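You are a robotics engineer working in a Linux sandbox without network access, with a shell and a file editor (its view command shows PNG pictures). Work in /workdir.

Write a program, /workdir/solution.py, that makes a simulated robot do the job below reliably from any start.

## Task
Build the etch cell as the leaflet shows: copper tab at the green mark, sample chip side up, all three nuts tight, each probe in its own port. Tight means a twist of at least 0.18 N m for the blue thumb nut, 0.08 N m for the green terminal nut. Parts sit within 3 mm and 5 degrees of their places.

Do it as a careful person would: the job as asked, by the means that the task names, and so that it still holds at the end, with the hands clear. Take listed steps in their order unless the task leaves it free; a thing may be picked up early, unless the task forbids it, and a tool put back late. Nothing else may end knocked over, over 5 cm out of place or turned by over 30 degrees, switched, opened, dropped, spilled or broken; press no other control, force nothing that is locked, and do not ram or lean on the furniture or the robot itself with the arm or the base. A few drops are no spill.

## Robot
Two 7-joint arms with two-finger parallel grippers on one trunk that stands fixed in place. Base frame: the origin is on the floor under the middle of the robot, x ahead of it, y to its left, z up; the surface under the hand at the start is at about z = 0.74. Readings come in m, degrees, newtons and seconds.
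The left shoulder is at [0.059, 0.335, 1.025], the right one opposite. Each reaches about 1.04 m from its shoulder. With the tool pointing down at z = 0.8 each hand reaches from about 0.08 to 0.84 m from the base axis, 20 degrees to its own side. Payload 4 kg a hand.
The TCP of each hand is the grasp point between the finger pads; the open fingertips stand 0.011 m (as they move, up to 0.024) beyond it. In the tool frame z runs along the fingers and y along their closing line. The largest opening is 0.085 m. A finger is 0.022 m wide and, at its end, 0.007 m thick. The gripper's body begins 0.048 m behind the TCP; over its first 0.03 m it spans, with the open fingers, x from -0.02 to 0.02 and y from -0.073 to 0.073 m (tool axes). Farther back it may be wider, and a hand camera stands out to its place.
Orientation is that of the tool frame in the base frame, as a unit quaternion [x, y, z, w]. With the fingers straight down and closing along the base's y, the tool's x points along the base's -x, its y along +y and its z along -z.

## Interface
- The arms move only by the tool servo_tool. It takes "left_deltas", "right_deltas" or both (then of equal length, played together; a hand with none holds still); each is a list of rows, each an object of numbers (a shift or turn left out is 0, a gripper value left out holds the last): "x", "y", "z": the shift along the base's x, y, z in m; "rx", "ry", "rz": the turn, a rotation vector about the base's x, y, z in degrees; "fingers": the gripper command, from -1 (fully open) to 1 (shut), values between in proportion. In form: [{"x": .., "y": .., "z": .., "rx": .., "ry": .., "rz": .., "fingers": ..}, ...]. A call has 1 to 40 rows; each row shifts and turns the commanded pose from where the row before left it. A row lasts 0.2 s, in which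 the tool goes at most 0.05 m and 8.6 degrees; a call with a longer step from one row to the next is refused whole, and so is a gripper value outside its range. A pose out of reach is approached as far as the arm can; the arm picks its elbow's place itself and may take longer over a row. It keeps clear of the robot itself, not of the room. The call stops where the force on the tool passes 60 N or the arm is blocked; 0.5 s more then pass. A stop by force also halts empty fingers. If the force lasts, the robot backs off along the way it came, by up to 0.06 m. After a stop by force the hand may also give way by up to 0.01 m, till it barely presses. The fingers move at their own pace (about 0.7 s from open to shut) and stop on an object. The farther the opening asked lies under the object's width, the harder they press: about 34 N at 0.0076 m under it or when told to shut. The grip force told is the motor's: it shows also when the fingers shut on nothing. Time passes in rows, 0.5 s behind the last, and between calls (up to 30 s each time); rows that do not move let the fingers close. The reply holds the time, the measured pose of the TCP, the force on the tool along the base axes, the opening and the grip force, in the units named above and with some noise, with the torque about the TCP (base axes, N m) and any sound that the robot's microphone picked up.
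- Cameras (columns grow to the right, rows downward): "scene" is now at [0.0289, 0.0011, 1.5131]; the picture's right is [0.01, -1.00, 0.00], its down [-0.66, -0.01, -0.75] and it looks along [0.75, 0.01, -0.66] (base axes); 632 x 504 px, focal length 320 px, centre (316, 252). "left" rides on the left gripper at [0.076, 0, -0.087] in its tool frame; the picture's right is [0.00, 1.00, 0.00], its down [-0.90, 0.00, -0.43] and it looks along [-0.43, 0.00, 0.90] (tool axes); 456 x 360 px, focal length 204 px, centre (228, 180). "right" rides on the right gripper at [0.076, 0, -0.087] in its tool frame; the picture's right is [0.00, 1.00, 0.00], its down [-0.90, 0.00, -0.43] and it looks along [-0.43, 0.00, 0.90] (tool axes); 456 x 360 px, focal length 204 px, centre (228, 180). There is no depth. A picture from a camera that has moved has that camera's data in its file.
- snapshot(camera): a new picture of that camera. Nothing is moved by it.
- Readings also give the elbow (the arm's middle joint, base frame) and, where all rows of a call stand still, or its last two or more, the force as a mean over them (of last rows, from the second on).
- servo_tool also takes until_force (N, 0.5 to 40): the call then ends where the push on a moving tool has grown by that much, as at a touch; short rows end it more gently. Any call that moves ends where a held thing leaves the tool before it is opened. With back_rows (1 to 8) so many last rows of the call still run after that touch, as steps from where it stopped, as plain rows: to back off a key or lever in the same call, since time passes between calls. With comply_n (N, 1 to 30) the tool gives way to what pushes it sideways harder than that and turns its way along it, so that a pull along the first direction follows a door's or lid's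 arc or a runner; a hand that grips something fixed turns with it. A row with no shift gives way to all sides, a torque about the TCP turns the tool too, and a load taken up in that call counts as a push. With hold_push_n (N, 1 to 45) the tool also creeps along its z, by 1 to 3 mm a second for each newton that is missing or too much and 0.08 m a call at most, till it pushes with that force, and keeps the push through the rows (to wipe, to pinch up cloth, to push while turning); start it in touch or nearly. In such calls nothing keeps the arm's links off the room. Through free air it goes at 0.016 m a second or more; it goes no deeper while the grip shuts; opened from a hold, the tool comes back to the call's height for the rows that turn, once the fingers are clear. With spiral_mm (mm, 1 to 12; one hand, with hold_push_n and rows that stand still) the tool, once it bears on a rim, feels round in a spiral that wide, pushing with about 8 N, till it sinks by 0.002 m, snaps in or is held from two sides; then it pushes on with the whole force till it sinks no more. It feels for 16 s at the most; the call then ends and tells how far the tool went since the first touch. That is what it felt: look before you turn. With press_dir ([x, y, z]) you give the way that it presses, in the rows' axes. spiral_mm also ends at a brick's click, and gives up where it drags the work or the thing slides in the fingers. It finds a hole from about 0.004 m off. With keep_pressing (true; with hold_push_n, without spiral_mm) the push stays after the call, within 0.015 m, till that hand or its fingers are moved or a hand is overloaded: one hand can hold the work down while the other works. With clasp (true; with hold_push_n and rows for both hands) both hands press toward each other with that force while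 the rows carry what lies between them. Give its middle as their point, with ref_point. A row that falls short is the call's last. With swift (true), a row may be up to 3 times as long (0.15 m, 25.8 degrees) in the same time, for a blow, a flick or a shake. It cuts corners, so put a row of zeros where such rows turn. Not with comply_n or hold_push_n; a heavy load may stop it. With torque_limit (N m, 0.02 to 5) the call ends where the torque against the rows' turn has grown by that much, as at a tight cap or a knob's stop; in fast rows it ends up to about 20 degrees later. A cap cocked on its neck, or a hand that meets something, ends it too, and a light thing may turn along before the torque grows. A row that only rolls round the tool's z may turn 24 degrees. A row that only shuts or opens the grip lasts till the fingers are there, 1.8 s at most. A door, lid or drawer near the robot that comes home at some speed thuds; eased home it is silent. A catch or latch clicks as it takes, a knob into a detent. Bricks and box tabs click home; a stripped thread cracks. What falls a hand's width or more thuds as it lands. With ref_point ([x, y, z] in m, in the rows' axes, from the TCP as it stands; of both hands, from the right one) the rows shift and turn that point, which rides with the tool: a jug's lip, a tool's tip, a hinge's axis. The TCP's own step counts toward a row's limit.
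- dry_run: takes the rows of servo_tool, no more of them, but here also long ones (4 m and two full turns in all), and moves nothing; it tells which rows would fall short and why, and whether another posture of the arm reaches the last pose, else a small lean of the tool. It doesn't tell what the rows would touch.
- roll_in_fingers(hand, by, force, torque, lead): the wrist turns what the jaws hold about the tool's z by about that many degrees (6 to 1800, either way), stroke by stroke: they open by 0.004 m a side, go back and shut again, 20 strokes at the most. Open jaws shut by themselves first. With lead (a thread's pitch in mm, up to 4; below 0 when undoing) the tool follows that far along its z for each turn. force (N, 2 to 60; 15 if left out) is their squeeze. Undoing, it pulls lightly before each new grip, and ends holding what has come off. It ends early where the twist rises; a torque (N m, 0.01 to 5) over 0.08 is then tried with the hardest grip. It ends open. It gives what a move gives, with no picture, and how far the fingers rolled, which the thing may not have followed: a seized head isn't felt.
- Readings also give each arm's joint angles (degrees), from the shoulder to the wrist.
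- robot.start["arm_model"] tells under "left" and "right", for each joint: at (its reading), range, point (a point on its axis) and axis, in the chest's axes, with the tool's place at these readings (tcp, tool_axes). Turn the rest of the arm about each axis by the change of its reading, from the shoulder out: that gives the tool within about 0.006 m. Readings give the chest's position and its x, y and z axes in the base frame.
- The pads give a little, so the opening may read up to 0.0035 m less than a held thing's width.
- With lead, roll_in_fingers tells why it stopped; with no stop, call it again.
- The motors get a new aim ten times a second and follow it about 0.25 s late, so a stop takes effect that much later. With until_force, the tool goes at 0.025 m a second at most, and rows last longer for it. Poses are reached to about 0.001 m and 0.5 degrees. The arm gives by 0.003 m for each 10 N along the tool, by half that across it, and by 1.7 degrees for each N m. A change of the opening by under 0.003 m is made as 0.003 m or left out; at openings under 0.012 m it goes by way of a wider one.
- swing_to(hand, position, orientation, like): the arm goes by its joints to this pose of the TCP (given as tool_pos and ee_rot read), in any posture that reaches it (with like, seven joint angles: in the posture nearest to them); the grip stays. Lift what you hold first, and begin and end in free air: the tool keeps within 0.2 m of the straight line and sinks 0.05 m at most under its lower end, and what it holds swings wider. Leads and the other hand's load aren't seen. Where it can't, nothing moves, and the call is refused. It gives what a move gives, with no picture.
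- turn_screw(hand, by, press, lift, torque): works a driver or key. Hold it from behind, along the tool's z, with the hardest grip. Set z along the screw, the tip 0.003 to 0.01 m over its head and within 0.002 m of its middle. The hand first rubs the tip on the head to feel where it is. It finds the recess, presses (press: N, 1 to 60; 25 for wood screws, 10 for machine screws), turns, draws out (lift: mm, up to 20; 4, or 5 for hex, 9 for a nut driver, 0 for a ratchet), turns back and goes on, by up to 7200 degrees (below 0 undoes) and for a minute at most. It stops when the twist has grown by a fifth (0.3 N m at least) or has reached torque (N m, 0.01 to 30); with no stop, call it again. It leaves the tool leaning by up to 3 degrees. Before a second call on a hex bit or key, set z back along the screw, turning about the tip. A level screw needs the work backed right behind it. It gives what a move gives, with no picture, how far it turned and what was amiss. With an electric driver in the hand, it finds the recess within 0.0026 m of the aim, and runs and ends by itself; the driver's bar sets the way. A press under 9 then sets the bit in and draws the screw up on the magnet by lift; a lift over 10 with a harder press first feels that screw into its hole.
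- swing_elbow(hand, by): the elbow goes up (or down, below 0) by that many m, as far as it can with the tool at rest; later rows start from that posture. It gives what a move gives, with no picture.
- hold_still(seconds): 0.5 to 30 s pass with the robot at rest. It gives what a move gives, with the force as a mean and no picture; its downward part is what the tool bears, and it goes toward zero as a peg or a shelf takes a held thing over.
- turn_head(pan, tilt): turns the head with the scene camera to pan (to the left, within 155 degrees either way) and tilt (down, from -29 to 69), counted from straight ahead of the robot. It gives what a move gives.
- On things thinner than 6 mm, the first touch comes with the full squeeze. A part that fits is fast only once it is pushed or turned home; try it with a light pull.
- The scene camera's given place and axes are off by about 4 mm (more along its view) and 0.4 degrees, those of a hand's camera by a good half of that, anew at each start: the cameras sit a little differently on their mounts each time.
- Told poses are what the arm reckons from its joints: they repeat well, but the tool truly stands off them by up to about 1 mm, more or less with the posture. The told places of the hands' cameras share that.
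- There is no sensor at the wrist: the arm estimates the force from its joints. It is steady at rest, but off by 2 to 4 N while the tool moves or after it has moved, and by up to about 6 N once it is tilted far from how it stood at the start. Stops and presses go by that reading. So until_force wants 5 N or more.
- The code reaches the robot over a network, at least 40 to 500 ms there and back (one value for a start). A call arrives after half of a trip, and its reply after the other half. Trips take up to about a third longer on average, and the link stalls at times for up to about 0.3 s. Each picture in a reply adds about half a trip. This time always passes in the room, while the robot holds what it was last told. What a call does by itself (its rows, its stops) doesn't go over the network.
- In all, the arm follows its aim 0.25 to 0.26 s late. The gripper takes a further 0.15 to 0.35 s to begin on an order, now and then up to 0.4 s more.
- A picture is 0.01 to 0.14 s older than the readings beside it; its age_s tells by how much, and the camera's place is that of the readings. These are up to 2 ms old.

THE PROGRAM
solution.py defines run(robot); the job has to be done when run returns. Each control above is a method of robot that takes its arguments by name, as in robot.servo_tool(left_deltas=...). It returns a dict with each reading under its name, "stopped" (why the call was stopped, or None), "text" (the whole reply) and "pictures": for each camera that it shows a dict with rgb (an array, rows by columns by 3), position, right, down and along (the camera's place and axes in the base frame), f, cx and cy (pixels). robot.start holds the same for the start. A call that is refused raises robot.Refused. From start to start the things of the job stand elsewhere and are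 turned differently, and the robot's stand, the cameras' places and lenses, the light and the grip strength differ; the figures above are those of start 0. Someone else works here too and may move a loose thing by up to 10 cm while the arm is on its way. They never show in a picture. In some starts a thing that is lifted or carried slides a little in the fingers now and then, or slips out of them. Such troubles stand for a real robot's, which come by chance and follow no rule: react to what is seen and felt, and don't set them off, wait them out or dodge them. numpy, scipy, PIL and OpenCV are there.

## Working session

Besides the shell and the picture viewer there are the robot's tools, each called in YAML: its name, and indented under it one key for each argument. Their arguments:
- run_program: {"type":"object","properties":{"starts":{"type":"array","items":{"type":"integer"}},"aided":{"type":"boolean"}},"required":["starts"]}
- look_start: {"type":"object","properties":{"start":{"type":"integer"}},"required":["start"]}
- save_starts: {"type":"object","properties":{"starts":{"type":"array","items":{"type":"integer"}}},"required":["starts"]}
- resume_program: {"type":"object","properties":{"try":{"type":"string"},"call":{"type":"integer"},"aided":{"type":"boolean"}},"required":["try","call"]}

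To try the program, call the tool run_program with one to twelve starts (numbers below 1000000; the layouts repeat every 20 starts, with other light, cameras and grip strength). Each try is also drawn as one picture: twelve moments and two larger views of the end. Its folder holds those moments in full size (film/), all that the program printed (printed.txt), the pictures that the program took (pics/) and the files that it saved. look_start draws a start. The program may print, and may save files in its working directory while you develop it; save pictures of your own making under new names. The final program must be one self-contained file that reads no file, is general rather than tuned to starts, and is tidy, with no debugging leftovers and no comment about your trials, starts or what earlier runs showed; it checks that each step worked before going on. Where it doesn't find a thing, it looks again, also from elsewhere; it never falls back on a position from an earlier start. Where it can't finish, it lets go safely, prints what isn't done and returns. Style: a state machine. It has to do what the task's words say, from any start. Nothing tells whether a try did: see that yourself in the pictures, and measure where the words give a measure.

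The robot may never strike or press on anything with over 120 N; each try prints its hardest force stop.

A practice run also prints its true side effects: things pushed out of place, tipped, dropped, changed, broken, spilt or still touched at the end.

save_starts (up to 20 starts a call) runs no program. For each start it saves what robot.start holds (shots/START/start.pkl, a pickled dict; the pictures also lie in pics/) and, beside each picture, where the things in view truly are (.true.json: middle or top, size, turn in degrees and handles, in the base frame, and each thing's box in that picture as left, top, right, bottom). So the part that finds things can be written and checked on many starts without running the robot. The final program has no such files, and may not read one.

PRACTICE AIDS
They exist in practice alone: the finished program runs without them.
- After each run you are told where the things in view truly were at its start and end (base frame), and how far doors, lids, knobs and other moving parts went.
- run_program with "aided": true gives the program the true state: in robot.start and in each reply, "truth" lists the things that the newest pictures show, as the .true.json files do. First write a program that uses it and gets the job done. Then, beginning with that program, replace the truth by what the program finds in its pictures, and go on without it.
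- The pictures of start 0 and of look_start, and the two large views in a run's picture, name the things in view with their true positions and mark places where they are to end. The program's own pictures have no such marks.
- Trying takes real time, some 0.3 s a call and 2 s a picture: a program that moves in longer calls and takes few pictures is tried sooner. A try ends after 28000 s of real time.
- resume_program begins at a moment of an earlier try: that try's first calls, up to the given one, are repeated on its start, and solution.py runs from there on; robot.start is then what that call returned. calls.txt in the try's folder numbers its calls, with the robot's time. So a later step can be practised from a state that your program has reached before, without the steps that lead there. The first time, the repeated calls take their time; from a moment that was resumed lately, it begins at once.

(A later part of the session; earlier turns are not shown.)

```bash
cd /workdir; cat src/a_model.py src/c_arm.py
```

```text
"""Builds the etch cell that the leaflet shows, with two arms and their hand cameras.

Lengths are in millimetres and angles in degrees; poses are 4 x 4 matrices in the base frame.
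A part's own frame lies in the middle of its underside, with x along its length and z up.
"""
from dataclasses import dataclass, field
from enum import Enum, auto
from functools import lru_cache
from itertools import chain, islice, product

import cv2
import numpy as np
from numpy.linalg import inv, norm
from scipy.spatial.transform import Rotation


# ---------------------------------------------------------------------------------------------
# Poses
# ---------------------------------------------------------------------------------------------

UP = np.array([0.0, 0.0, 1.0])


def frame(shift=(0, 0, 0), turn=(0, 0, 0)):
    """The pose with this origin and rotation vector."""
    pose = np.eye(4)
    pose[:3, :3] = cv2.Rodrigues(np.radians(np.asarray(turn, float)))[0]
    pose[:3, 3] = shift
    return pose


def level(position, yaw=0.0):
    return frame(position, (0, 0, yaw))


def shifted(pose, by):
    return frame(by) @ pose


def raised(pose, by):
    return shifted(pose, by * UP)


def at_height(pose, z):
    return raised(pose, z - pose[2, 3])


def turned(pose, turn, about):
    """The pose turned by a rotation vector of the base frame about a point."""
    return frame(about, turn) @ shifted(pose, -np.asarray(about, float))


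def carry(pose, points):
    return np.asarray(points, float) @ pose[:3, :3].T + pose[:3, 3]


def turn_between(start, end):
    return Rotation.from_matrix(end[:3, :3] @ start[:3, :3].T).as_rotvec(degrees=True)


def between(start, end, share):
    """The pose that lies this share of the way from start to end."""
    return shifted(turned(start, share * turn_between(start, end), start[:3, 3]), share * (end - start)[:3, 3])


def turn_onto(start, end):
    """The smallest rotation vector that takes one direction into another."""
    axis = np.cross(start, end)
    if norm(axis) < 1e-9:
        return np.array([0.0 if np.dot(start, end) > 0 else 180.0, 0.0, 0.0])
    return axis / norm(axis) * np.degrees(np.arctan2(norm(axis), np.dot(start, end)))


def bearing(vector):
    return np.degrees(np.arctan2(vector[1], vector[0]))


def heading(angle):
    return np.array([np.cos(np.radians(angle)), np.sin(np.radians(angle)), 0.0])


def yaw_of(pose):
    return bearing(pose[:3, 0])


def tilt_of(pose):
    return np.degrees(np.arccos(np.clip(pose[2, 2], -1, 1)))


def apart(first, second):
    """The distance of two poses in the table's plane."""
    return norm(first[:2, 3] - second[:2, 3])


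def circle(radius, z, count=24):
    angles = np.linspace(0, 2 * np.pi, count, endpoint=False)
    return np.c_[radius * np.cos(angles), radius * np.sin(angles), np.full(count, z)]


# ---------------------------------------------------------------------------------------------
# The kit
# ---------------------------------------------------------------------------------------------

@dataclass(frozen=True)
class Colour:
    """A range of hue (degrees), saturation and value, with soft borders. Greys suit any hue."""
    hue: tuple = (0, 360)
    saturation: tuple = (-1, 2)
    value: tuple = (-1, 2)

    def match(self, hsv):
        def within(x, limits, soft):
            return np.clip(0.5 + np.minimum(x - limits[0], limits[1] - x) / soft, 0, 1)

        match = within(hsv[..., 1], self.saturation, 0.06) * within(hsv[..., 2], self.value, 0.08)
        half = (self.hue[1] - self.hue[0]) / 2
        if half < 180:
            off = (hsv[..., 0] - self.hue[0] - half + 180) % 360 - 180
            match = match * np.maximum(within(off, (-half, half), 6), within(hsv[..., 1], (-1, 0.1), 0.06))
        return match


@dataclass(frozen=True)
class Box:
    length: float
    width: float
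    bottom: float
    top: float
    x: float = 0.0
    y: float = 0.0

    def corners(self):
        return np.array([(self.x + i * self.length / 2, self.y + j * self.width / 2, z)
                         for z in (self.bottom, self.top) for i, j in ((-1, -1), (1, -1), (1, 1), (-1, 1))])

    def outline(self, footed=True):
        return Outline([tuple(c[:2]) for c in self.corners()[[0, 1, 2, 3, 0]]], self.top, self.top - self.bottom, footed)


@dataclass(frozen=True, eq=False)
class Outline:
    """The edge of a top face, with the face to its left and a wall of some depth under it."""
    path: list
    z: float
    depth: float
    footed: bool = True     # whether the wall's foot stands out against the background


@dataclass(frozen=True, eq=False)
class Slab:
    """A part made of boxes, known by the edges of its top faces. The fingers take it by boxes[0]."""
    name: str
    colour: Colour
    boxes: tuple
    outlines: tuple
    holes: tuple = ()           # x, radius, z and depth of each
    turns: tuple = (0, 180)     # the yaws at which it looks the same

    @property
    def width(self):
        return self.boxes[0].width

    @property
    def height(self):
        return max(box.top for box in self.boxes)

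    @lru_cache(maxsize=None)
    def hull(self):
        return np.vstack([box.corners() for box in self.boxes])


@dataclass(frozen=True, eq=False)
class Round:
    """A turned part: a stack of drums. The fingers take it where it is widest."""
    name: str
    colour: Colour
    drums: tuple                # the diameter, bottom and top of each, from below
    bore: float = 0.0           # the diameter of what shows in the middle of its faces

    @property
    def width(self):
        return max(drum[0] for drum in self.drums)

    @property
    def height(self):
        return self.drums[-1][2]

    @property
    def low(self):
        return min(bottom for diameter, bottom, _ in self.drums if diameter == self.width)

    @property
    def high(self):
        return max(top for diameter, _, top in self.drums if diameter == self.width)

    @property
    def middle(self):
        return (self.low + self.high) / 2

    @property
    def boxes(self):
        return tuple(Box(diameter, diameter, bottom, top) for diameter, bottom, top in self.drums)

    @lru_cache(maxsize=None)
    def hull(self):
        return np.vstack([circle(diameter / 2, z) for diameter, *ends in self.drums for z in ends])


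TABLE_Z = 740.0
STUD_X, STUD_TOP = 86.0, 78.0               # in the base's frame
TERMINAL_Y, TERMINAL_TOP = -58.0, 19.0      # in the copper plate's frame
TRAY_FLOOR, RAIL_TOP = 8.0, 16.0


def plate(name, colour, width, thickness, window):
    box = Box(196, width, 0, thickness)
    holes = tuple((x, r, thickness, thickness) for x, r in ((-STUD_X, 4.7), (STUD_X, 4.7), (0, window)))
    return Slab(name, colour, (box,), (box.outline(),), holes)


def tray(name, fittings):
    rims = [Box(4, 300, 0, 11, x=s * 118) for s in (-1, 1)] + [Box(240, 4, 0, 11, y=s * 148) for s in (-1, 1)]
    return Slab(name, Colour((155, 192), (0.15, 0.7), (0.2, 2)), (Box(240, 300, 0, TRAY_FLOOR), *rims, *fittings),
                (Box(240, 300, 0, 11).outline(),))


def probe(name, colour):
    return Round(name, colour, ((5, 0, 44), (14, 44, 68), (3.5, 68, 75)))


BASE = Slab("base", Colour((185, 240), (-1, 0.45), (0.15, 0.68)),
            (Box(230, 150, 0, 20), Box(8, 8, 20, STUD_TOP, x=-STUD_X), Box(8, 8, 20, STUD_TOP, x=STUD_X)),
            (Box(230, 150, 0, 20).outline(),))
COPPER = Slab("copper plate", Colour((5, 40), (0.36, 2), (0.2, 2)),
              (Box(196, 36, 0, 5), Box(24, 48, 0, 5, y=-42), Box(6, 6, 5, TERMINAL_TOP, y=TERMINAL_Y)),
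              (Outline([(-98, -18), (-12, -18), (-12, -66), (12, -66), (12, -18), (98, -18), (98, 18), (-98, 18),
                        (-98, -18)], 5, 5),),
              ((-STUD_X, 4.7, 5, 5), (STUD_X, 4.7, 5, 5)), turns=(0,))
BEIGE = plate("beige sample plate", Colour((30, 62), (0.16, 0.5), (0.4, 2)), 48, 10, 15.7)
SEAL = plate("black seal plate", Colour(saturation=(-1, 0.33), value=(-1, 0.40)), 44, 5, 10)
BODY = Slab("white cell body", Colour(saturation=(-1, 0.15), value=(0.55, 2)),
            (Box(100, 52, 12, 55), Box(196, 52, 0, 12)),
            (Box(100, 52, 12, 55).outline(footed=False),
             Outline([(-44.5, -20), (-44.5, 20), (44.5, 20), (44.5, -20), (-44.5, -20)], 55, 43, footed=False),
             Outline([(50, -26), (98, -26), (98, 26), (50, 26)], 12, 12),
             Outline([(-50, 26), (-98, 26), (-98, -26), (-50, -26)], 12, 12)),
            ((-STUD_X, 4.6, 12, 12), (STUD_X, 4.6, 12, 12)))
PORTS_X = (-34.5, -11.5, 11.5, 34.5)
LID = Slab("grey lid", Colour((170, 290), (-1, 0.24), (0.4, 0.95)),
           (Box(100, 52, 6, 16), Box(87, 39, 0, 6)), (Box(100, 52, 6, 16).outline(),),
           tuple((x, 3.4, 16, 16) for x in PORTS_X))
RACK = Box(170, 26, TRAY_FLOOR, 54, y=122)
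RACK_X = (-66, -22, 22, 66)
PLATE_TRAY = tray("plate tray", [Box(8, 230, TRAY_FLOOR, RAIL_TOP, x=s * 54, y=25) for s in (-1, 1)])
CELL_TRAY = tray("cell tray", [RACK])
# The leaflet leans back behind the trays; this is the space that the hands leave to it, in the cell tray's frame.
LEAFLET = Slab("leaflet", Colour(), tuple(Box(440, 200, 0, z + 15, x=-288, y=286 + 0.56 * z) for z in range(0, 270, 15)), ())

GREEN = Colour((100, 153), (0.3, 2), (0.12, 2))
BLUE = Colour((207, 236), (0.36, 2), (0.2, 2))
CHIP = Round("purple chip sample", Colour((240, 300), (0.16, 2), (0.12, 2)), ((30, 0, 10),), 12)
RING = Round("orange ring", Colour((5, 35), (0.36, 2), (0.25, 2)), ((22, 0, 5),), 9.5)
THUMB_NUT = Round("blue thumb nut", BLUE, ((17, 0, 5), (26.5, 5, 16)), 8)
TERMINAL_NUT = Round("green terminal nut", GREEN, ((14, 0, 5), (21.5, 5, 16)), 6)
NUTS = (THUMB_NUT, TERMINAL_NUT)
RED_PROBE = probe("red probe", Colour((340, 372), (0.4, 2), (0.2, 2)))
BLUE_PROBE = probe("blue probe", BLUE)
BLACK_PROBE = probe("black probe", Colour(saturation=(-1, 0.35), value=(-1, 0.42)))
YELLOW_PROBE = probe("yellow probe", Colour((40, 66), (0.48, 2), (0.3, 2)))
PROBES = (RED_PROBE, BLUE_PROBE, BLACK_PROBE, YELLOW_PROBE)     # from left to right, seen from the green mark


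@dataclass(eq=False)
class Thing:
    kind: object
    pose: np.ndarray = None     # None while its place isn't known
    seated: bool = False


@dataclass(frozen=True)
class Thread:
    pitch: float
    length: float               # how far the nut has to be screwed down
    twist: float                # N m to tighten it to, with a margin over what counts as tight


@dataclass(frozen=True, eq=False)
class Step:
    """One line of the leaflet: a kind of part and its seat in the frame of the part that guides it."""
    kind: object
    host: Slab
    seat: tuple
    entry: float                # how high over its seat the part first meets its guide
    play: float                 # how well it has to be lined up with it
    thread: Thread = None
    drop: float = 0.0           # how high over its seat the fingers have to let go
    lowest_tips: float = 1.1    # how far they have to stay over its underside


def on_studs(kind, x, z, play=1.1, thread=None):
    return Step(kind, BASE, (x, 0, z), STUD_TOP - z, play, thread)


STEPS = (
    on_studs(COPPER, 0, 21),
    on_studs(BEIGE, 0, 26),
    Step(CHIP, BEIGE, (0, 0, 0), 10, 0.5, drop=7, lowest_tips=3.8),
    on_studs(SEAL, 0, 36),
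    on_studs(BODY, 0, 41),
    *(on_studs(RING, x, 53) for x in (-STUD_X, STUD_X)),
    *(on_studs(THUMB_NUT, x, 58, 0.7, Thread(1.25, 7.5, 0.3)) for x in (-STUD_X, STUD_X)),
    Step(TERMINAL_NUT, COPPER, (0, TERMINAL_Y, 5), TERMINAL_TOP - 5, 0.7, Thread(1.0, 6, 0.16)),
    Step(LID, BODY, (0, 0, 49), 6, 0.6, lowest_tips=7.5),
    *(Step(kind, LID, (x, 0, -28), 44, 0.5) for kind, x in zip(PROBES[::-1], PORTS_X[::-1])),
)


# ---------------------------------------------------------------------------------------------
# The hand
# ---------------------------------------------------------------------------------------------

WIDEST = 85.0
PAD_HALF = 11.0
DOWN = frame(turn=(0, 180, 0))
CAMERA_IN_TOOL = frame((76, 0, -87), (0, -25.5, 0)) @ level((0, 0, 0), 90)


def tool_pose(position, yaw, tilt=0.0):
    """Fingers down, turned about the vertical, then tilted about the closing line (camera side up)."""
    return level(position, yaw) @ DOWN @ frame(turn=(0, tilt, 0))


def fingertip(opening):
    """How far the fingertips stand beyond the TCP; their links swing on an arc."""
    return np.sqrt(57.5 ** 2 - (opening / 2 - 5.5) ** 2) - 33.6


def finger_solids(opening):
    """Convex pieces of the fingers and their links, as (half width, profile in y and z)."""
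    y, z = opening / 2, fingertip(opening)
    return [(PAD_HALF, [(y, z), (y + 7, z), (y + 8, z - 38), (y, z - 38)]),
            (8.0, [(y + 7, z - 4), (y + 12, z - 14), (y + 15, z - 40), (y + 7, z - 40)]),
            (19.5, [(y + 1, z - 42), (y + 9, z - 38), (y + 16, z - 46), (24, -85), (5, -78)]),
            (14.0, [(y + 12, z - 42), (y + 32, z - 48), (72, -85), (30, -100), (y + 12, z - 55)])]


def gripper_hulls(opening):
    """The corner points of each convex piece of the gripper that its camera can see."""
    hulls = [np.array([(x, side * y, z) for x in (-half, half) for y, z in profile])
             for half, profile in finger_solids(opening) for side in (-1, 1)]
    return hulls + [np.array(list(product((-20, 18), (-30, 30), (-52, -80))), float)]


@lru_cache(maxsize=None)
def hand_points(opening):
    """Points on the outside of the fingers, the palm, the camera and the wrist, and a margin for each."""
    pieces = []
    for spacing, (half, profile) in zip((3.5, 8, 6, 8), finger_solids(opening)):
        xs = np.linspace(-half, half, int(2 * half / spacing) + 2)
        edge = np.vstack([np.linspace(start, end, int(norm(np.subtract(end, start)) / (1.6 * spacing)) + 2)[:-1]
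                          for start, end in zip(profile, profile[1:] + profile[:1])])
        pieces.append([(x, side * y, z) for y, z in edge for x in xs for side in (-1, 1)])
    pieces += [list(product(np.linspace(-20, 20, 7), np.linspace(-30, 30, 9), (-48,))),
               list(product(np.linspace(45, 85, 5), np.linspace(-45, 45, 7), (-150,))),
               carry(CAMERA_IN_TOOL, list(product((-17, 0, 17), (-17, 0, 17), (-30, -15, 0)))),
               *(circle(radius, z, 20) for radius, z in ((36, -75), (40, -100), (47, -140), (47, -200), (50, -300)))]
    margins = [0, 0, 1, 1, 2] + [8] * (len(pieces) - 5)
    return np.vstack(pieces), np.repeat(margins, [len(piece) for piece in pieces]).astype(float)


@lru_cache(maxsize=None)
def tip_points(opening):
    """Points on the ends of the fingers, with no margin."""
    ys = np.outer((-1, 1), opening / 2 + np.array((2, 7))).ravel()
    points = np.array(list(product(np.linspace(-PAD_HALF, PAD_HALF, 7), ys, (fingertip(opening),))))
    return points, np.zeros(len(points))


# ---------------------------------------------------------------------------------------------
# Moving the arms
# ---------------------------------------------------------------------------------------------

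class Trouble(Exception):
    """A step did not work out."""


class Link:
    """The robot's controls and its newest readings."""

    def __init__(self, robot):
        self.robot = robot
        self.readings = dict(robot.start)

    def call(self, control, **arguments):
        try:
            reply = getattr(self.robot, control)(**arguments)
        except self.robot.Refused as refusal:
            raise Trouble(f"{control} was refused: {refusal}") from refusal
        self.readings.update(reply)
        return reply


WRIST_BACK = 309.5      # from the TCP to the middle of the wrist
REACH = 724.0           # from the shoulder to the wrist, with the elbow still a little bent
POSTURES = {"left": [0, 45, -45, 70, 35, 75, 50], "right": [-20, 40, -60, 90, 35, 70, 50]}


def rows_between(poses):
    return [dict(zip(("x", "y", "z", "rx", "ry", "rz"),
                     map(float, (*(end[:3, 3] - start[:3, 3]) / 1000, *turn_between(start, end)))))
            for start, end in zip(poses, poses[1:])]


class Hand:
    def __init__(self, link, name):
        self.link, self.name = link, name
        self.side = 1 if name == "left" else -1
        shoulder = np.dot(link.readings["arm_model"][name]["point"][1], link.readings["chest axes"])
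        self.shoulder = 1000 * (shoulder + link.readings["chest position"])
        self.mount = np.zeros(6)    # the error of its camera's told place
        self.height_error = 0.0     # and of its own told height
        self.calibrated = False
        self.aim = None             # where it was last sent
        self.parked = False

    def reading(self, what):
        return self.link.readings[f"{self.name}_{what}"]

    @property
    def pose(self):
        return frame(1000 * np.array(self.reading("tool_pos")) - self.height_error * UP,
                     Rotation.from_quat(self.reading("ee_rot")).as_rotvec(degrees=True))

    @property
    def opening(self):
        return 1000 * self.reading("opening")

    def holds(self, width):
        return width - 5 < self.opening < width + 3

    def look(self):
        """Lets the arm settle and takes a picture."""
        self.link.call("hold_still", seconds=0.5)
        picture = self.link.call("snapshot", camera=self.name)["pictures"][self.name]
        return View(picture, self.pose[:3, 3], self.mount, self.opening)

    # Where the arm can go

    def arm(self, pose):
        """From the shoulder to the wrist."""
        return pose[:3, 3] - WRIST_BACK * pose[:3, 2] - self.shoulder

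    def attitude(self, pose):
        """The tool's lean as a rotation vector, and its roll: 0 with the camera toward the shoulder."""
        lean = turn_onto(-UP, pose[:3, 2])
        yaw = bearing(-(frame(turn=-lean) @ pose)[:3, 0])
        return lean, (self.side * (yaw - bearing(self.arm(pose))) + 32) % 360 - 32

    def upright(self, position, roll=90.0):
        return tool_pose(position, bearing(position - self.shoulder) + self.side * roll)

    def within_reach(self, pose):
        """The pose, drawn toward the shoulder at its height as far as need be."""
        arm = self.arm(pose)
        excess = norm(arm[:2]) - np.sqrt(max((REACH + 4) ** 2 - arm[2] ** 2, 0))
        return shifted(pose, -max(excess, 0) * heading(bearing(arm)))

    def path(self, start, goal, step):
        """Poses from start to goal, eased at both ends, that don't turn the last joint through its stop."""
        def place(pose):
            lean, roll = self.attitude(pose)
            return np.array([*pose[:3, 3], *lean, bearing(self.arm(pose)) + self.side * roll])

        first, change = place(start), place(goal) - place(start)
        count = int(1.5 * max(norm(change[:3]) / step, (norm(change[3:6]) + abs(change[6])) / 8)) + 2
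        shares = np.linspace(0, 1, count + 1)[1:]
        places = first + np.outer(shares ** 2 * (3 - 2 * shares), change)
        return [self.within_reach(frame(p[:3], p[3:6]) @ tool_pose((0, 0, 0), p[6])) for p in places]

    def can_follow(self, poses):
        """Asks the robot whether the arm gets through these poses, one after the other."""
        route = [self.pose]
        for pose in poses:
            route += self.path(route[-1], pose, 1000)[::-6][::-1]
        reply = self.link.call("dry_run", **{f"{self.name}_deltas": rows_between(route)[:40]})
        return f"{self.name} hand would fall short" not in reply

    # Moves

    def origin(self):
        """Where the next move counts from. The arm settles with some scatter, so a small error is only partly made up for."""
        pose = self.pose
        if self.aim is None or norm((self.aim - pose)[:3, 3]) > 2.5:
            return pose
        return between(pose, self.aim, 0.6)

    def follow(self, route, **options):
        """Goes through these poses, a row for each; returns why it was stopped, if it was."""
        rows, self.aim, self.parked = rows_between(route), None, False
        for first in range(0, len(rows), 40):
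            stopped = self.link.call("servo_tool", **{f"{self.name}_deltas": rows[first:first + 40]}, **options)["stopped"]
            if stopped:
                return stopped
        self.aim = route[-1]
        return None

    def move(self, *goals, step=45.0):
        """Goes through free air by way of these poses."""
        route = [self.origin()]
        for goal in goals:
            route += self.path(route[-1], goal, step)
        stopped = self.follow(route)
        if stopped or norm(self.pose[:3, 3] - route[-1][:3, 3]) > 5:
            raise Trouble(f"the {self.name} hand did not get where it was sent: {stopped or 'it fell short'}")

    def travel(self, goal, height, step=45.0):
        """Goes up till the TCP is at least this high, across, and down to the goal."""
        start = self.pose
        corners = [at_height(pose, height) for pose in (start, goal) if pose[2, 3] < height - 3]
        self.move(*corners, goal, step=step)

    def feel(self, goal, step, force=7.0):
        """Goes straight to the goal in short steps; returns whether it got there without a touch."""
        start = self.origin()
        count = int(max(norm((goal - start)[:3, 3]) / step, norm(turn_between(start, goal)) / 2)) + 1
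        return not self.follow([between(start, goal, share) for share in np.linspace(0, 1, count + 1)], until_force=force)

    def set_fingers(self, opening):
        row = {"fingers": float(np.clip(1 - 2 * opening / WIDEST, -1, 1))}
        self.link.call("servo_tool", **{f"{self.name}_deltas": [row]})

    def screw(self, by, thread):
        """Turns a nut down by so many degrees at most; returns how far it went, and whether it became tight."""
        self.aim = None
        reply = self.link.call("roll_in_fingers", hand=self.name, by=by, lead=thread.pitch, torque=thread.twist)
        tight = "torque asked for" in (reply["stopped"] or "")
        if reply["stopped"] and not tight:
            raise Trouble(f"the screwing was stopped: {reply['stopped']}")
        return reply["fingers rolled"], tight

    def swing(self, pose):
        """Goes to the pose by the joints, into the arm's usual posture."""
        self.aim = None
        self.link.call("swing_to", hand=self.name, position=(pose[:3, 3] / 1000).tolist(),
                       orientation=Rotation.from_matrix(pose[:3, :3]).as_quat().tolist(), like=POSTURES[self.name])

    def park(self):
        if not self.parked:
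            self.swing(tool_pose((420, self.side * 520, 980), self.side * 90))
            self.parked = True
```

```bash
cd /workdir; cat src/f_job.py
```

```text
# ---------------------------------------------------------------------------------------------
# The job
# ---------------------------------------------------------------------------------------------

class State(Enum):
    SURVEY = auto()
    NEXT_STEP = auto()
    LOCATE = auto()
    SEARCH = auto()
    CHOOSE = auto()
    PICK = auto()
    SET_DOWN = auto()
    ALIGN = auto()
    INSERT = auto()
    TIGHTEN = auto()
    CHECK = auto()
    INSPECT = auto()
    RECOVER = auto()
    FINISH = auto()
    DONE = auto()


SURVEY_PLACES = ((540, 40), (640, 190), (540, 330), (640, 450))     # for the left hand; mirrored for the right
SURVEY_ROLLS = (90, 170, 240, 40)       # each new sweep looks from another side
MOST_TROUBLES = 10                      # in one step


class Job:
    def __init__(self, robot):
        self.link = Link(robot)
        self.hands = [Hand(self.link, name) for name in ("left", "right")]
        self.hand = self.hands[0]
        self.world = World()
        self.state = State.SURVEY
        self.done = {}          # the part that each finished step has put in place
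        self.step = STEPS[0]
        self.thing = None       # the part of the current step
        self.views = []         # the current hand's newest pictures of it
        self.plan = None
        self.to_seat = False    # whether the plan takes the part to its seat, not just to a better place
        self.held = None        # the part's pose in the tool's frame
        self.outdated = True    # whether the whole table has to be looked at anew
        self.troubles = self.detours = self.misses = self.sweeps = 0

    def run(self):
        while self.state is not State.DONE:
            self.state = self.advance()

    def advance(self):
        try:
            return getattr(self, self.state.name.lower())()
        except Trouble as trouble:
            self.troubles += 1
            print(f"{self.step.kind.name}: {trouble}")
            return State.RECOVER if self.troubles < MOST_TROUBLES else State.FINISH

    # Helpers for moving and looking

    def use(self, hand):
        """Makes this the working hand, with the other one out of its way."""
        if hand is not self.hand:
            self.rise()
            self.views = []
        self.hand = hand
        for other in self.hands:
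            if other is not hand:
                other.park()

    def clear_height(self):
        """The height of the TCP at which the hand, with what it holds, passes over everything."""
        if self.held is None:
            return self.world.top() + 45
        return self.world.top(but=self.thing) + 15 + max(30, carry(self.held, self.thing.kind.hull())[:, 2].max())

    def rise(self):
        if self.hand.pose[2, 3] < self.clear_height() - 3:
            self.hand.move(at_height(self.hand.pose, self.clear_height()))

    def look_from(self, pose):
        self.hand.travel(pose, self.clear_height(), step=45.0 if self.held is None else 28.0)
        return self.hand.look()

    def look_at(self, point, distance):
        """Two pictures of the point from different sides."""
        over = at_height(level(point), max(point[2] + distance, self.clear_height()))[:3, 3]
        poses = [self.hand.upright(over, roll + 25 * ((self.troubles + 1) % 3 - 1)) @ frame((10, 0, 0)) for roll in (165, 85)]
        self.hand.set_fingers(WIDEST)
        self.views = [self.look_from(pose) for pose in poses]

    def sweep(self, hand):
        """Pictures of the hand's half of the table."""
        self.use(hand)
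        hand.set_fingers(WIDEST)
        roll = SURVEY_ROLLS[self.sweeps % len(SURVEY_ROLLS)]
        return [self.look_from(hand.upright(np.array((x, hand.side * y, 950.0)), roll)) for x, y in SURVEY_PLACES]

    def calibrate_hand(self):
        hand, base = self.hand, self.world.base.pose
        fit = calibrate([self.look_from(hand.upright(base[:3, 3] + 160 * UP, roll)) for roll in (30, 100, 170, 240)], base)
        if fit.quality < 0.7:
            hand.mount[:] = 0
            raise Trouble(f"the {hand.name} camera could not be calibrated")
        hand.height_error, hand.calibrated = fit.pose[2, 3] - TABLE_Z, True
        self.world.move_base(at_height(fit.pose, TABLE_Z))

    def sight_cell(self, view):
        if not self.world.sight_cell(view, self.carried(view)):
            self.outdated = True
            raise Trouble("the base is not where it was")

    # Helpers for the held part

    def carried(self, view):
        """What the hand held in this view."""
        return [] if self.held is None else [Thing(self.thing.kind, view.tool @ self.held)]

    def measure_held(self, view):
        """Measures how the part sits in the fingers; returns how far its farthest point has slid."""
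        kind, before = self.thing.kind, view.tool @ self.held
        if not self.hand.holds(kind.width):
            raise Trouble("it is no longer in the fingers")
        pads = view.tool @ frame((fingertip(kind.width) - grip_band(kind)[1]) * UP)
        fit = fit_edges(kind, before, [view], (4, 0.4, 3, 0.5, 4, 0.4) if isinstance(kind, Slab) else
                        (3, 0.2, 0, 0, 3 * (kind in PROBES), 0), axes=pads)
        if isinstance(kind, Round) and norm((fit.pose - before)[:3, 3]) > 1.5:
            # One picture hardly tells a round part's depth, so that is only left free once it has slid.
            fit = fit_edges(kind, before, [view], (3, 0.2, 2, 0, 4, 0), axes=pads)
        if not believed(kind, fit, expected=True):
            raise Trouble("it does not sit in the fingers as it should")
        self.held = inv(view.tool) @ fit.pose
        return norm(carry(fit.pose, kind.hull()) - carry(before, kind.hull()), axis=1).max()

    def release(self):
        if self.held is not None:
            self.thing.pose, self.held = self.hand.pose @ self.held, None
        self.hand.set_fingers(self.thing.kind.width + 2 * FINGER_GAP)
        self.hand.feel(raised(self.hand.pose, 12), 4)

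    def over_seat(self, height):
        """The tool's pose that has the held part at this height over its seat."""
        goal = self.world.seat(self.step, like=self.plan.goal)
        if self.step.thread:
            tool = goal @ self.plan.grip
            return shifted(tool, goal[:3, 3] + height * UP - (tool @ self.held)[:3, 3])
        return raised(goal, height) @ inv(self.held)

    def height_over_seat(self):
        return (self.hand.pose @ self.held - self.world.seat(self.step))[2, 3]

    def missed(self):
        """Backs off the guide. A flat round part may have tipped unseen, so it is put back and taken anew."""
        self.misses += 1
        self.hand.feel(at_height(self.hand.pose, self.over_seat(self.step.entry + 10)[2, 3]), 3, force=25)
        if self.misses > 2 or self.thing.kind in (CHIP, RING, *NUTS):
            raise Trouble("it does not go in")
        return State.ALIGN

    def seated(self, step, thing, views):
        """Whether the pictures show the part in this step's seat; if so, the step is done."""
        if not self.world.sight_seated(step, thing, views):
            return False
        self.done[step] = thing
        return True

    # Helpers for planning

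    def seat_target(self):
        step = self.step
        seat = raised(self.world.seat(step, like=self.thing.pose), step.drop)
        return Target(spun(seat) if isinstance(step.kind, Round) else [seat], step.entry - step.drop, step.lowest_tips,
                      along_axis=step.thread is not None)

    def spot_targets(self):
        """Ways to set the part down in front of the base, the most useful first."""
        kind = self.thing.kind
        spot = free_spot(self.world.base.pose, self.world.things(but=self.thing), 110 if isinstance(kind, Slab) else 60)
        upright = level((*spot, TABLE_Z), yaw_of(self.world.base.pose))
        if isinstance(kind, Slab):
            return [Target([upright @ level((0, 0, 0), turn + side * off) for turn in kind.turns for side in (-1, 1)])
                    for off in (0, 45, 90)]
        lying = centred_at(kind, np.array((*spot, TABLE_Z + kind.width / 2)), (0, 90, 0))
        return [Target(spun(upright))] * (kind not in PROBES) + [Target([
            turned(lying, way * UP, middle_of(kind, lying)) @ level((0, 0, 0), over)
            for way in (60, 90, 120, 240, 270, 300) for over in (0, 180)])]

    def plan_move(self):
        """The best way to the part's seat or, failing that, to a better place to take it from."""
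        thing, world = self.thing, self.world
        direct = [self.seat_target()] if tilt_of(thing.pose) < 8 or thing.kind in (*PROBES, COPPER) else []
        for target in direct + self.spot_targets():
            for hand in sorted(self.hands, key=lambda hand: hand is not self.hand):
                for plan in islice(plan_moves(thing, target, [hand], world.things(but=thing)), 12):
                    take, leave = plan.start @ plan.grip, plan.goal @ plan.grip
                    if hand.can_follow([take, raised(take, LIFT), raised(leave, target.entry + 15), leave]):
                        return plan, target in direct
        raise Trouble("no way was found to take it")

    def count_detour(self):
        self.plan = None
        self.detours += 1
        if self.detours > 8:
            raise Trouble("it does not get any nearer to its seat")

    # States

    def survey(self):
        """Finds the things of the job, and calibrates both cameras on the base."""
        world, views = self.world, []
        if self.thing is None:
            for hand in self.hands:
                hand.park()
        for hand in self.hands:
            views += self.sweep(hand)
            found = world.find_base(views)
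            if found and not hand.calibrated:
                self.calibrate_hand()
        self.sweeps += 1
        if not found:
            raise Trouble("the base was not seen")
        for hand in self.hands:
            if not hand.calibrated:
                self.use(hand)
                self.calibrate_hand()
        world.find_all(views)
        self.outdated = False
        return State.NEXT_STEP

    def next_step(self):
        step = next((step for step in STEPS if step not in self.done), None)
        if step is None:
            return State.INSPECT
        if step is not self.step:
            self.step, self.troubles, self.detours = step, 0, 0
        seat = self.world.seat(step)
        loose = [thing for thing in self.world.parts if thing.kind is step.kind and not thing.seated]
        self.thing = min(loose, key=lambda thing: np.inf if thing.pose is None else apart(thing.pose, seat))
        self.plan = None
        return State.LOCATE

    def locate(self):
        """Looks at the part from two sides, close by."""
        thing, world = self.thing, self.world
        if thing.pose is None:
            return State.SEARCH
        point, seat = middle_of(thing.kind, thing.pose), world.seat(self.step)
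        self.use(self.plan.hand if self.plan else min(self.hands, key=lambda hand: (
            max(norm((point - hand.shoulder)[:2]), 690), norm(seat[:3, 3] - hand.shoulder))))
        self.look_at(point, 125 if isinstance(thing.kind, Slab) else 100)
        if apart(thing.pose, seat) < 8:
            self.sight_cell(self.views[-1])
            if not self.step.thread and self.seated(self.step, thing, self.views):
                return State.NEXT_STEP
        fit = world.fit(thing, thing.pose, self.views)
        if not believed(thing.kind, fit):
            return State.SEARCH
        thing.pose = fit.pose
        if self.step.thread and apart(thing.pose, world.seat(self.step)) < 3 and tilt_of(thing.pose) < 8:
            return State.TIGHTEN
        return State.CHOOSE

    def search(self):
        """Looks for the part in the newest pictures, then all over the table."""
        print(f"{self.step.kind.name}: looking for it")
        self.count_detour()
        if self.views and self.world.find(self.thing, self.views):
            return State.LOCATE
        views = []
        self.sweeps += 1
        for hand in sorted(self.hands, key=lambda hand: hand is not self.hand):
            views += self.sweep(hand)
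            if self.world.find(self.thing, views):
                return State.LOCATE
        raise Trouble("it is nowhere to be seen")

    def choose(self):
        self.plan, self.to_seat = self.plan_move()
        self.thing.pose = self.plan.start
        return State.PICK if self.plan.hand is self.hand else State.LOCATE

    def pick(self):
        hand, thing, kind, grip = self.hand, self.thing, self.thing.kind, self.plan.grip
        hand.set_fingers(kind.width + 2 * FINGER_GAP)
        view = self.look_from(raised(thing.pose @ grip, 32))
        if isinstance(kind, Slab):
            fit = fit_edges(kind, thing.pose, [view], (3, 3, 0, 0, 0, 2))
        else:
            fit = fit_round(kind, thing.pose, [view], (3, 3, 0, 0, 0, 0), others=self.world.screens(but=thing))
        if not believed(kind, fit, expected=True) or apart(fit.pose, thing.pose) > 4:
            raise Trouble("it is no longer where it was seen")
        thing.pose = self.plan.start = between(fit.pose, thing.pose, 0.5)
        goal = thing.pose @ grip
        if not (hand.feel(raised(goal, 5), 4) and hand.feel(goal, 1.5)) and hand.pose[2, 3] > goal[2, 3] + 1.5:
            raise Trouble("the fingers met something on the way down")
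        hand.set_fingers(0)
        if not hand.holds(kind.width):
            raise Trouble("the fingers did not get hold of it")
        # The fingers centre the part and turn it square to their pads.
        off = inv(goal) @ hand.pose
        self.held = inv(grip @ frame((off[0, 3], 0, off[2, 3]), (0, turn_between(np.eye(4), off)[1], 0)))
        hand.move(raised(hand.pose, LIFT), step=14)
        self.measure_held(hand.look())
        self.misses = 0
        return State.ALIGN if self.to_seat else State.SET_DOWN

    def set_down(self):
        self.measure_held(self.look_from(raised(self.plan.goal, 25) @ inv(self.held)))
        if not self.lower(self.plan.goal):
            raise Trouble("something is in the way where it was to be set down")
        self.release()
        self.count_detour()
        return State.LOCATE

    def lower(self, place):
        """Lowers the held part to a place; returns whether it all but got there."""
        goal = place @ inv(self.held)
        if self.hand.feel(raised(goal, 5), 3):
            self.hand.feel(goal, 1)
        return self.hand.pose[2, 3] < goal[2, 3] + 6

    def align(self):
        """Brings the part just over its guide, measuring both in the same pictures."""
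        hand, step = self.hand, self.step
        goal = self.over_seat(step.entry + 8)
        view = self.look_from(at_height(goal, max(goal[2, 3], self.clear_height())))
        self.measure_held(view)
        self.sight_cell(view)
        self.world.sight_host(step, view, self.carried(view))
        for height in (6, 4.5, 3, 2):
            if not hand.feel(self.over_seat(step.entry + height), 4):
                raise Trouble("it met something over its seat")
            view = hand.look()
            self.measure_held(view)
            self.world.sight_cell(view, self.carried(view))
            self.world.sight_host(step, view, self.carried(view))
            points = carry(self.held, step.kind.hull())
            errors = carry(view.tool, points) - carry(self.over_seat(step.entry + height), points)
            if norm(errors[:, :2], axis=1).max() < step.play:
                break
        return State.INSERT

    def insert(self):
        """Feeds the part onto its guide, looks whether it has caught on it, and lowers it to its seat."""
        hand, step = self.hand, self.step
        end = step.thread.length if step.thread else step.drop
        first = max(step.entry - 7, end)
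        hand.feel(self.over_seat(first), 1.2)
        slid = self.measure_held(hand.look())
        if self.height_over_seat() > first + 2 or slid > (2.5 if isinstance(step.kind, Slab) else 1.0):
            return self.missed()
        if first < end + 4 or hand.feel(self.over_seat(end + 3), 3, force=9):
            hand.feel(self.over_seat(end - 2 * bool(step.thread)), 1)
        if self.height_over_seat() > end + 2:
            return self.missed()
        if step.thread:
            return State.TIGHTEN
        self.release()
        return State.CHECK

    def tighten(self):
        """Screws the nut down till the twist is reached, and again till it turns no further."""
        hand, thing, thread = self.hand, self.thing, self.step.thread
        if self.held is None:
            self.reach_round_nut()
        thing.pose, self.held = hand.pose @ self.held, None
        start, turned_by = hand.pose, 0.0
        while turned_by < 360 * (thread.length / thread.pitch + 2.5):
            rolled, tight = hand.screw(720, thread)
            turned_by += max(rolled, 60)
            if tight and rolled < 15:
                self.release()
                return State.CHECK
            hand.move(at_height(start, hand.pose[2, 3]))
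        raise Trouble("it does not get tight")

    def reach_round_nut(self):
        """Brings the open fingers round a nut that is already on its stud."""
        thing = self.thing
        thing.pose = at_height(self.world.seat(self.step), thing.pose[2, 3])
        plans = plan_moves(thing, self.seat_target(), self.hands, self.world.things(but=thing))
        self.plan = next(plans, None)
        if self.plan is None:
            raise Trouble("no way was found to take it")
        self.use(self.plan.hand)
        self.hand.set_fingers(thing.kind.width + 2 * FINGER_GAP)
        goal = at_height(self.plan.goal, thing.pose[2, 3]) @ self.plan.grip
        self.sight_cell(self.look_from(at_height(goal, self.clear_height())))
        if not self.hand.feel(at_height(self.world.seat(self.step, like=self.plan.goal), thing.pose[2, 3]) @ self.plan.grip, 3):
            raise Trouble("the fingers met something on the way down")
        self.held = inv(self.plan.grip)

    def check(self):
        """Looks whether the part is in its seat."""
        self.hand.move(at_height(self.hand.pose, self.clear_height()))
        self.hand.set_fingers(WIDEST)
        self.views = [self.hand.look()]
        self.world.sight_cell(self.views[0])
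        if not self.seated(self.step, self.thing, self.views):
            raise Trouble("it is not seen in its seat")
        return State.NEXT_STEP

    def inspect(self):
        """Looks over the finished cell; a lid or a probe that is no longer in its seat is put there again."""
        self.look_at(self.world.seat(STEPS[-1])[:3, 3] + 50 * UP, 100)
        self.sight_cell(self.views[-1])
        for step, thing in list(self.done.items()):
            if step.kind in (LID, *PROBES) and not self.seated(step, thing, self.views):
                thing.seated = False
                del self.done[step]
                raise Trouble(f"the {step.kind.name} is no longer in its seat")
        return State.FINISH

    def empty_hand(self):
        """Puts back what the hand holds where it was taken from, and gets the hand clear."""
        hand = self.hand
        if self.held is not None and hand.holds(self.thing.kind.width):
            goal = self.plan.start @ inv(self.held)
            hand.travel(at_height(goal, max(goal[2, 3] + LIFT, self.clear_height())), self.clear_height(), step=28.0)
            self.lower(self.plan.start)
        elif self.held is not None:
            self.thing.pose, self.held = at_height(hand.pose @ self.held, TABLE_Z + TRAY_FLOOR), None
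        if self.thing is not None and hand.pose[2, 3] < self.clear_height() - 3 or self.held is not None:
            self.release()
        self.rise()

    def recover(self):
        """Starts the step afresh; after repeated trouble, with a new look at the whole table."""
        self.empty_hand()
        return State.SURVEY if self.outdated or self.troubles % 3 == 0 else State.NEXT_STEP

    def finish(self):
        """Leaves the hands empty and clear, and tells what isn't done."""
        for action in (self.empty_hand, *(hand.park for hand in self.hands)):
            try:
                action()
            except Trouble as trouble:
                print(f"While getting clear: {trouble}")
        missing = [step.kind.name for step in STEPS if step not in self.done]
        print(f"Not done: {', '.join(missing)}." if missing else "The etch cell is built.")
        return State.DONE


def run(robot):
    Job(robot).run()
```

resume_program:
  try: "013_start2"
  call: 368

```text
start 2: the program ran to its end; ended at 2287 s after 585 calls; force stops 0; side effects: none; picture: runs/017_start2/film.png
truly, at the start (base frame, m): etch cell base middle [0.676, -0.035, 0.779], turned -85.0 degrees; copper contact plate middle [0.564, 0.269, 0.765], turned -90.0 degrees; beige sample plate middle [0.665, 0.269, 0.761], turned -90.0 degrees; purple chip sample middle [0.518, 0.189, 0.753], turned -90.0 degrees; black seal plate middle [0.743, 0.27, 0.758], turned -90.0 degrees; white cell body middle [0.685, -0.295, 0.775], turned -90.0 degrees; orange spacer ring middle [0.509, -0.259, 0.75], turned 151.0 degrees; orange spacer ring middle [0.611, -0.389, 0.75], turned 65.0 degrees; grey cell lid middle [0.595, -0.233, 0.756], turned -90.0 degrees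; red counter electrode middle [0.762, -0.317, 0.787], turned -90.0 degrees; blue reference electrode middle [0.762, -0.229, 0.787], turned -90.0 degrees; black heat probe middle [0.762, -0.361, 0.787], turned -90.0 degrees; yellow gas tube middle [0.762, -0.273, 0.787], turned -90.0 degrees; blue thumb nut middle [0.535, -0.323, 0.756], turned 90.0 degrees; blue thumb nut middle [0.559, -0.39, 0.756], turned 135.0 degrees; green terminal nut middle [0.518, 0.349, 0.756], turned 90.0 degrees
truly, at the end (base frame, m): etch cell base middle [0.676, -0.035, 0.779], turned -85.0 degrees; copper contact plate middle [0.652, -0.038, 0.77], turned -85.0 degrees; beige sample plate middle [0.676, -0.034, 0.771], turned -85.0 degrees; white cell body middle [0.676, -0.035, 0.808], turned -85.0 degrees; orange spacer ring middle [0.669, 0.05, 0.795], turned -130.0 degrees; orange spacer ring middle [0.684, -0.121, 0.795], turned 70.0 degrees; grey cell lid middle [0.595, -0.233, 0.756], turned -90.0 degrees; red counter electrode middle [0.762, -0.317, 0.787], turned -90.0 degrees; blue reference electrode middle [0.762, -0.229, 0.787], turned -90.0 degrees; yellow gas tube middle [0.762, -0.273, 0.787], turned -90.0 degrees; blue thumb nut middle [0.669, 0.05, 0.806], turned 121.0 degrees; blue thumb nut middle [0.684, -0.121, 0.806], turned 140.0 degrees; green terminal nut middle [0.522, 0.346, 0.756], turned 82.0 degrees; plate parts board middle [0.633, 0.269, 0.748], turned -90.0 degrees; probe parts board middle [0.64, -0.295, 0.767], turned -90.0 degrees
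#451 green terminal nut: the base is not where it was
#506 green terminal nut: the base is not where it was
#561 green terminal nut: the base is not where it was
#616 green terminal nut: the base is not where it was
#671 green terminal nut: the base is not where it was
#726 green terminal nut: the base is not where it was
#781 green terminal nut: the base is not where it was
#836 green terminal nut: the base is not where it was
#891 green terminal nut: the base is not where it was
#946 green terminal nut: the base is not where it was
#953 Not done: green terminal nut, grey lid, yellow probe, black probe, blue probe, red probe.
steps done 9 calls 953 real 2476
```

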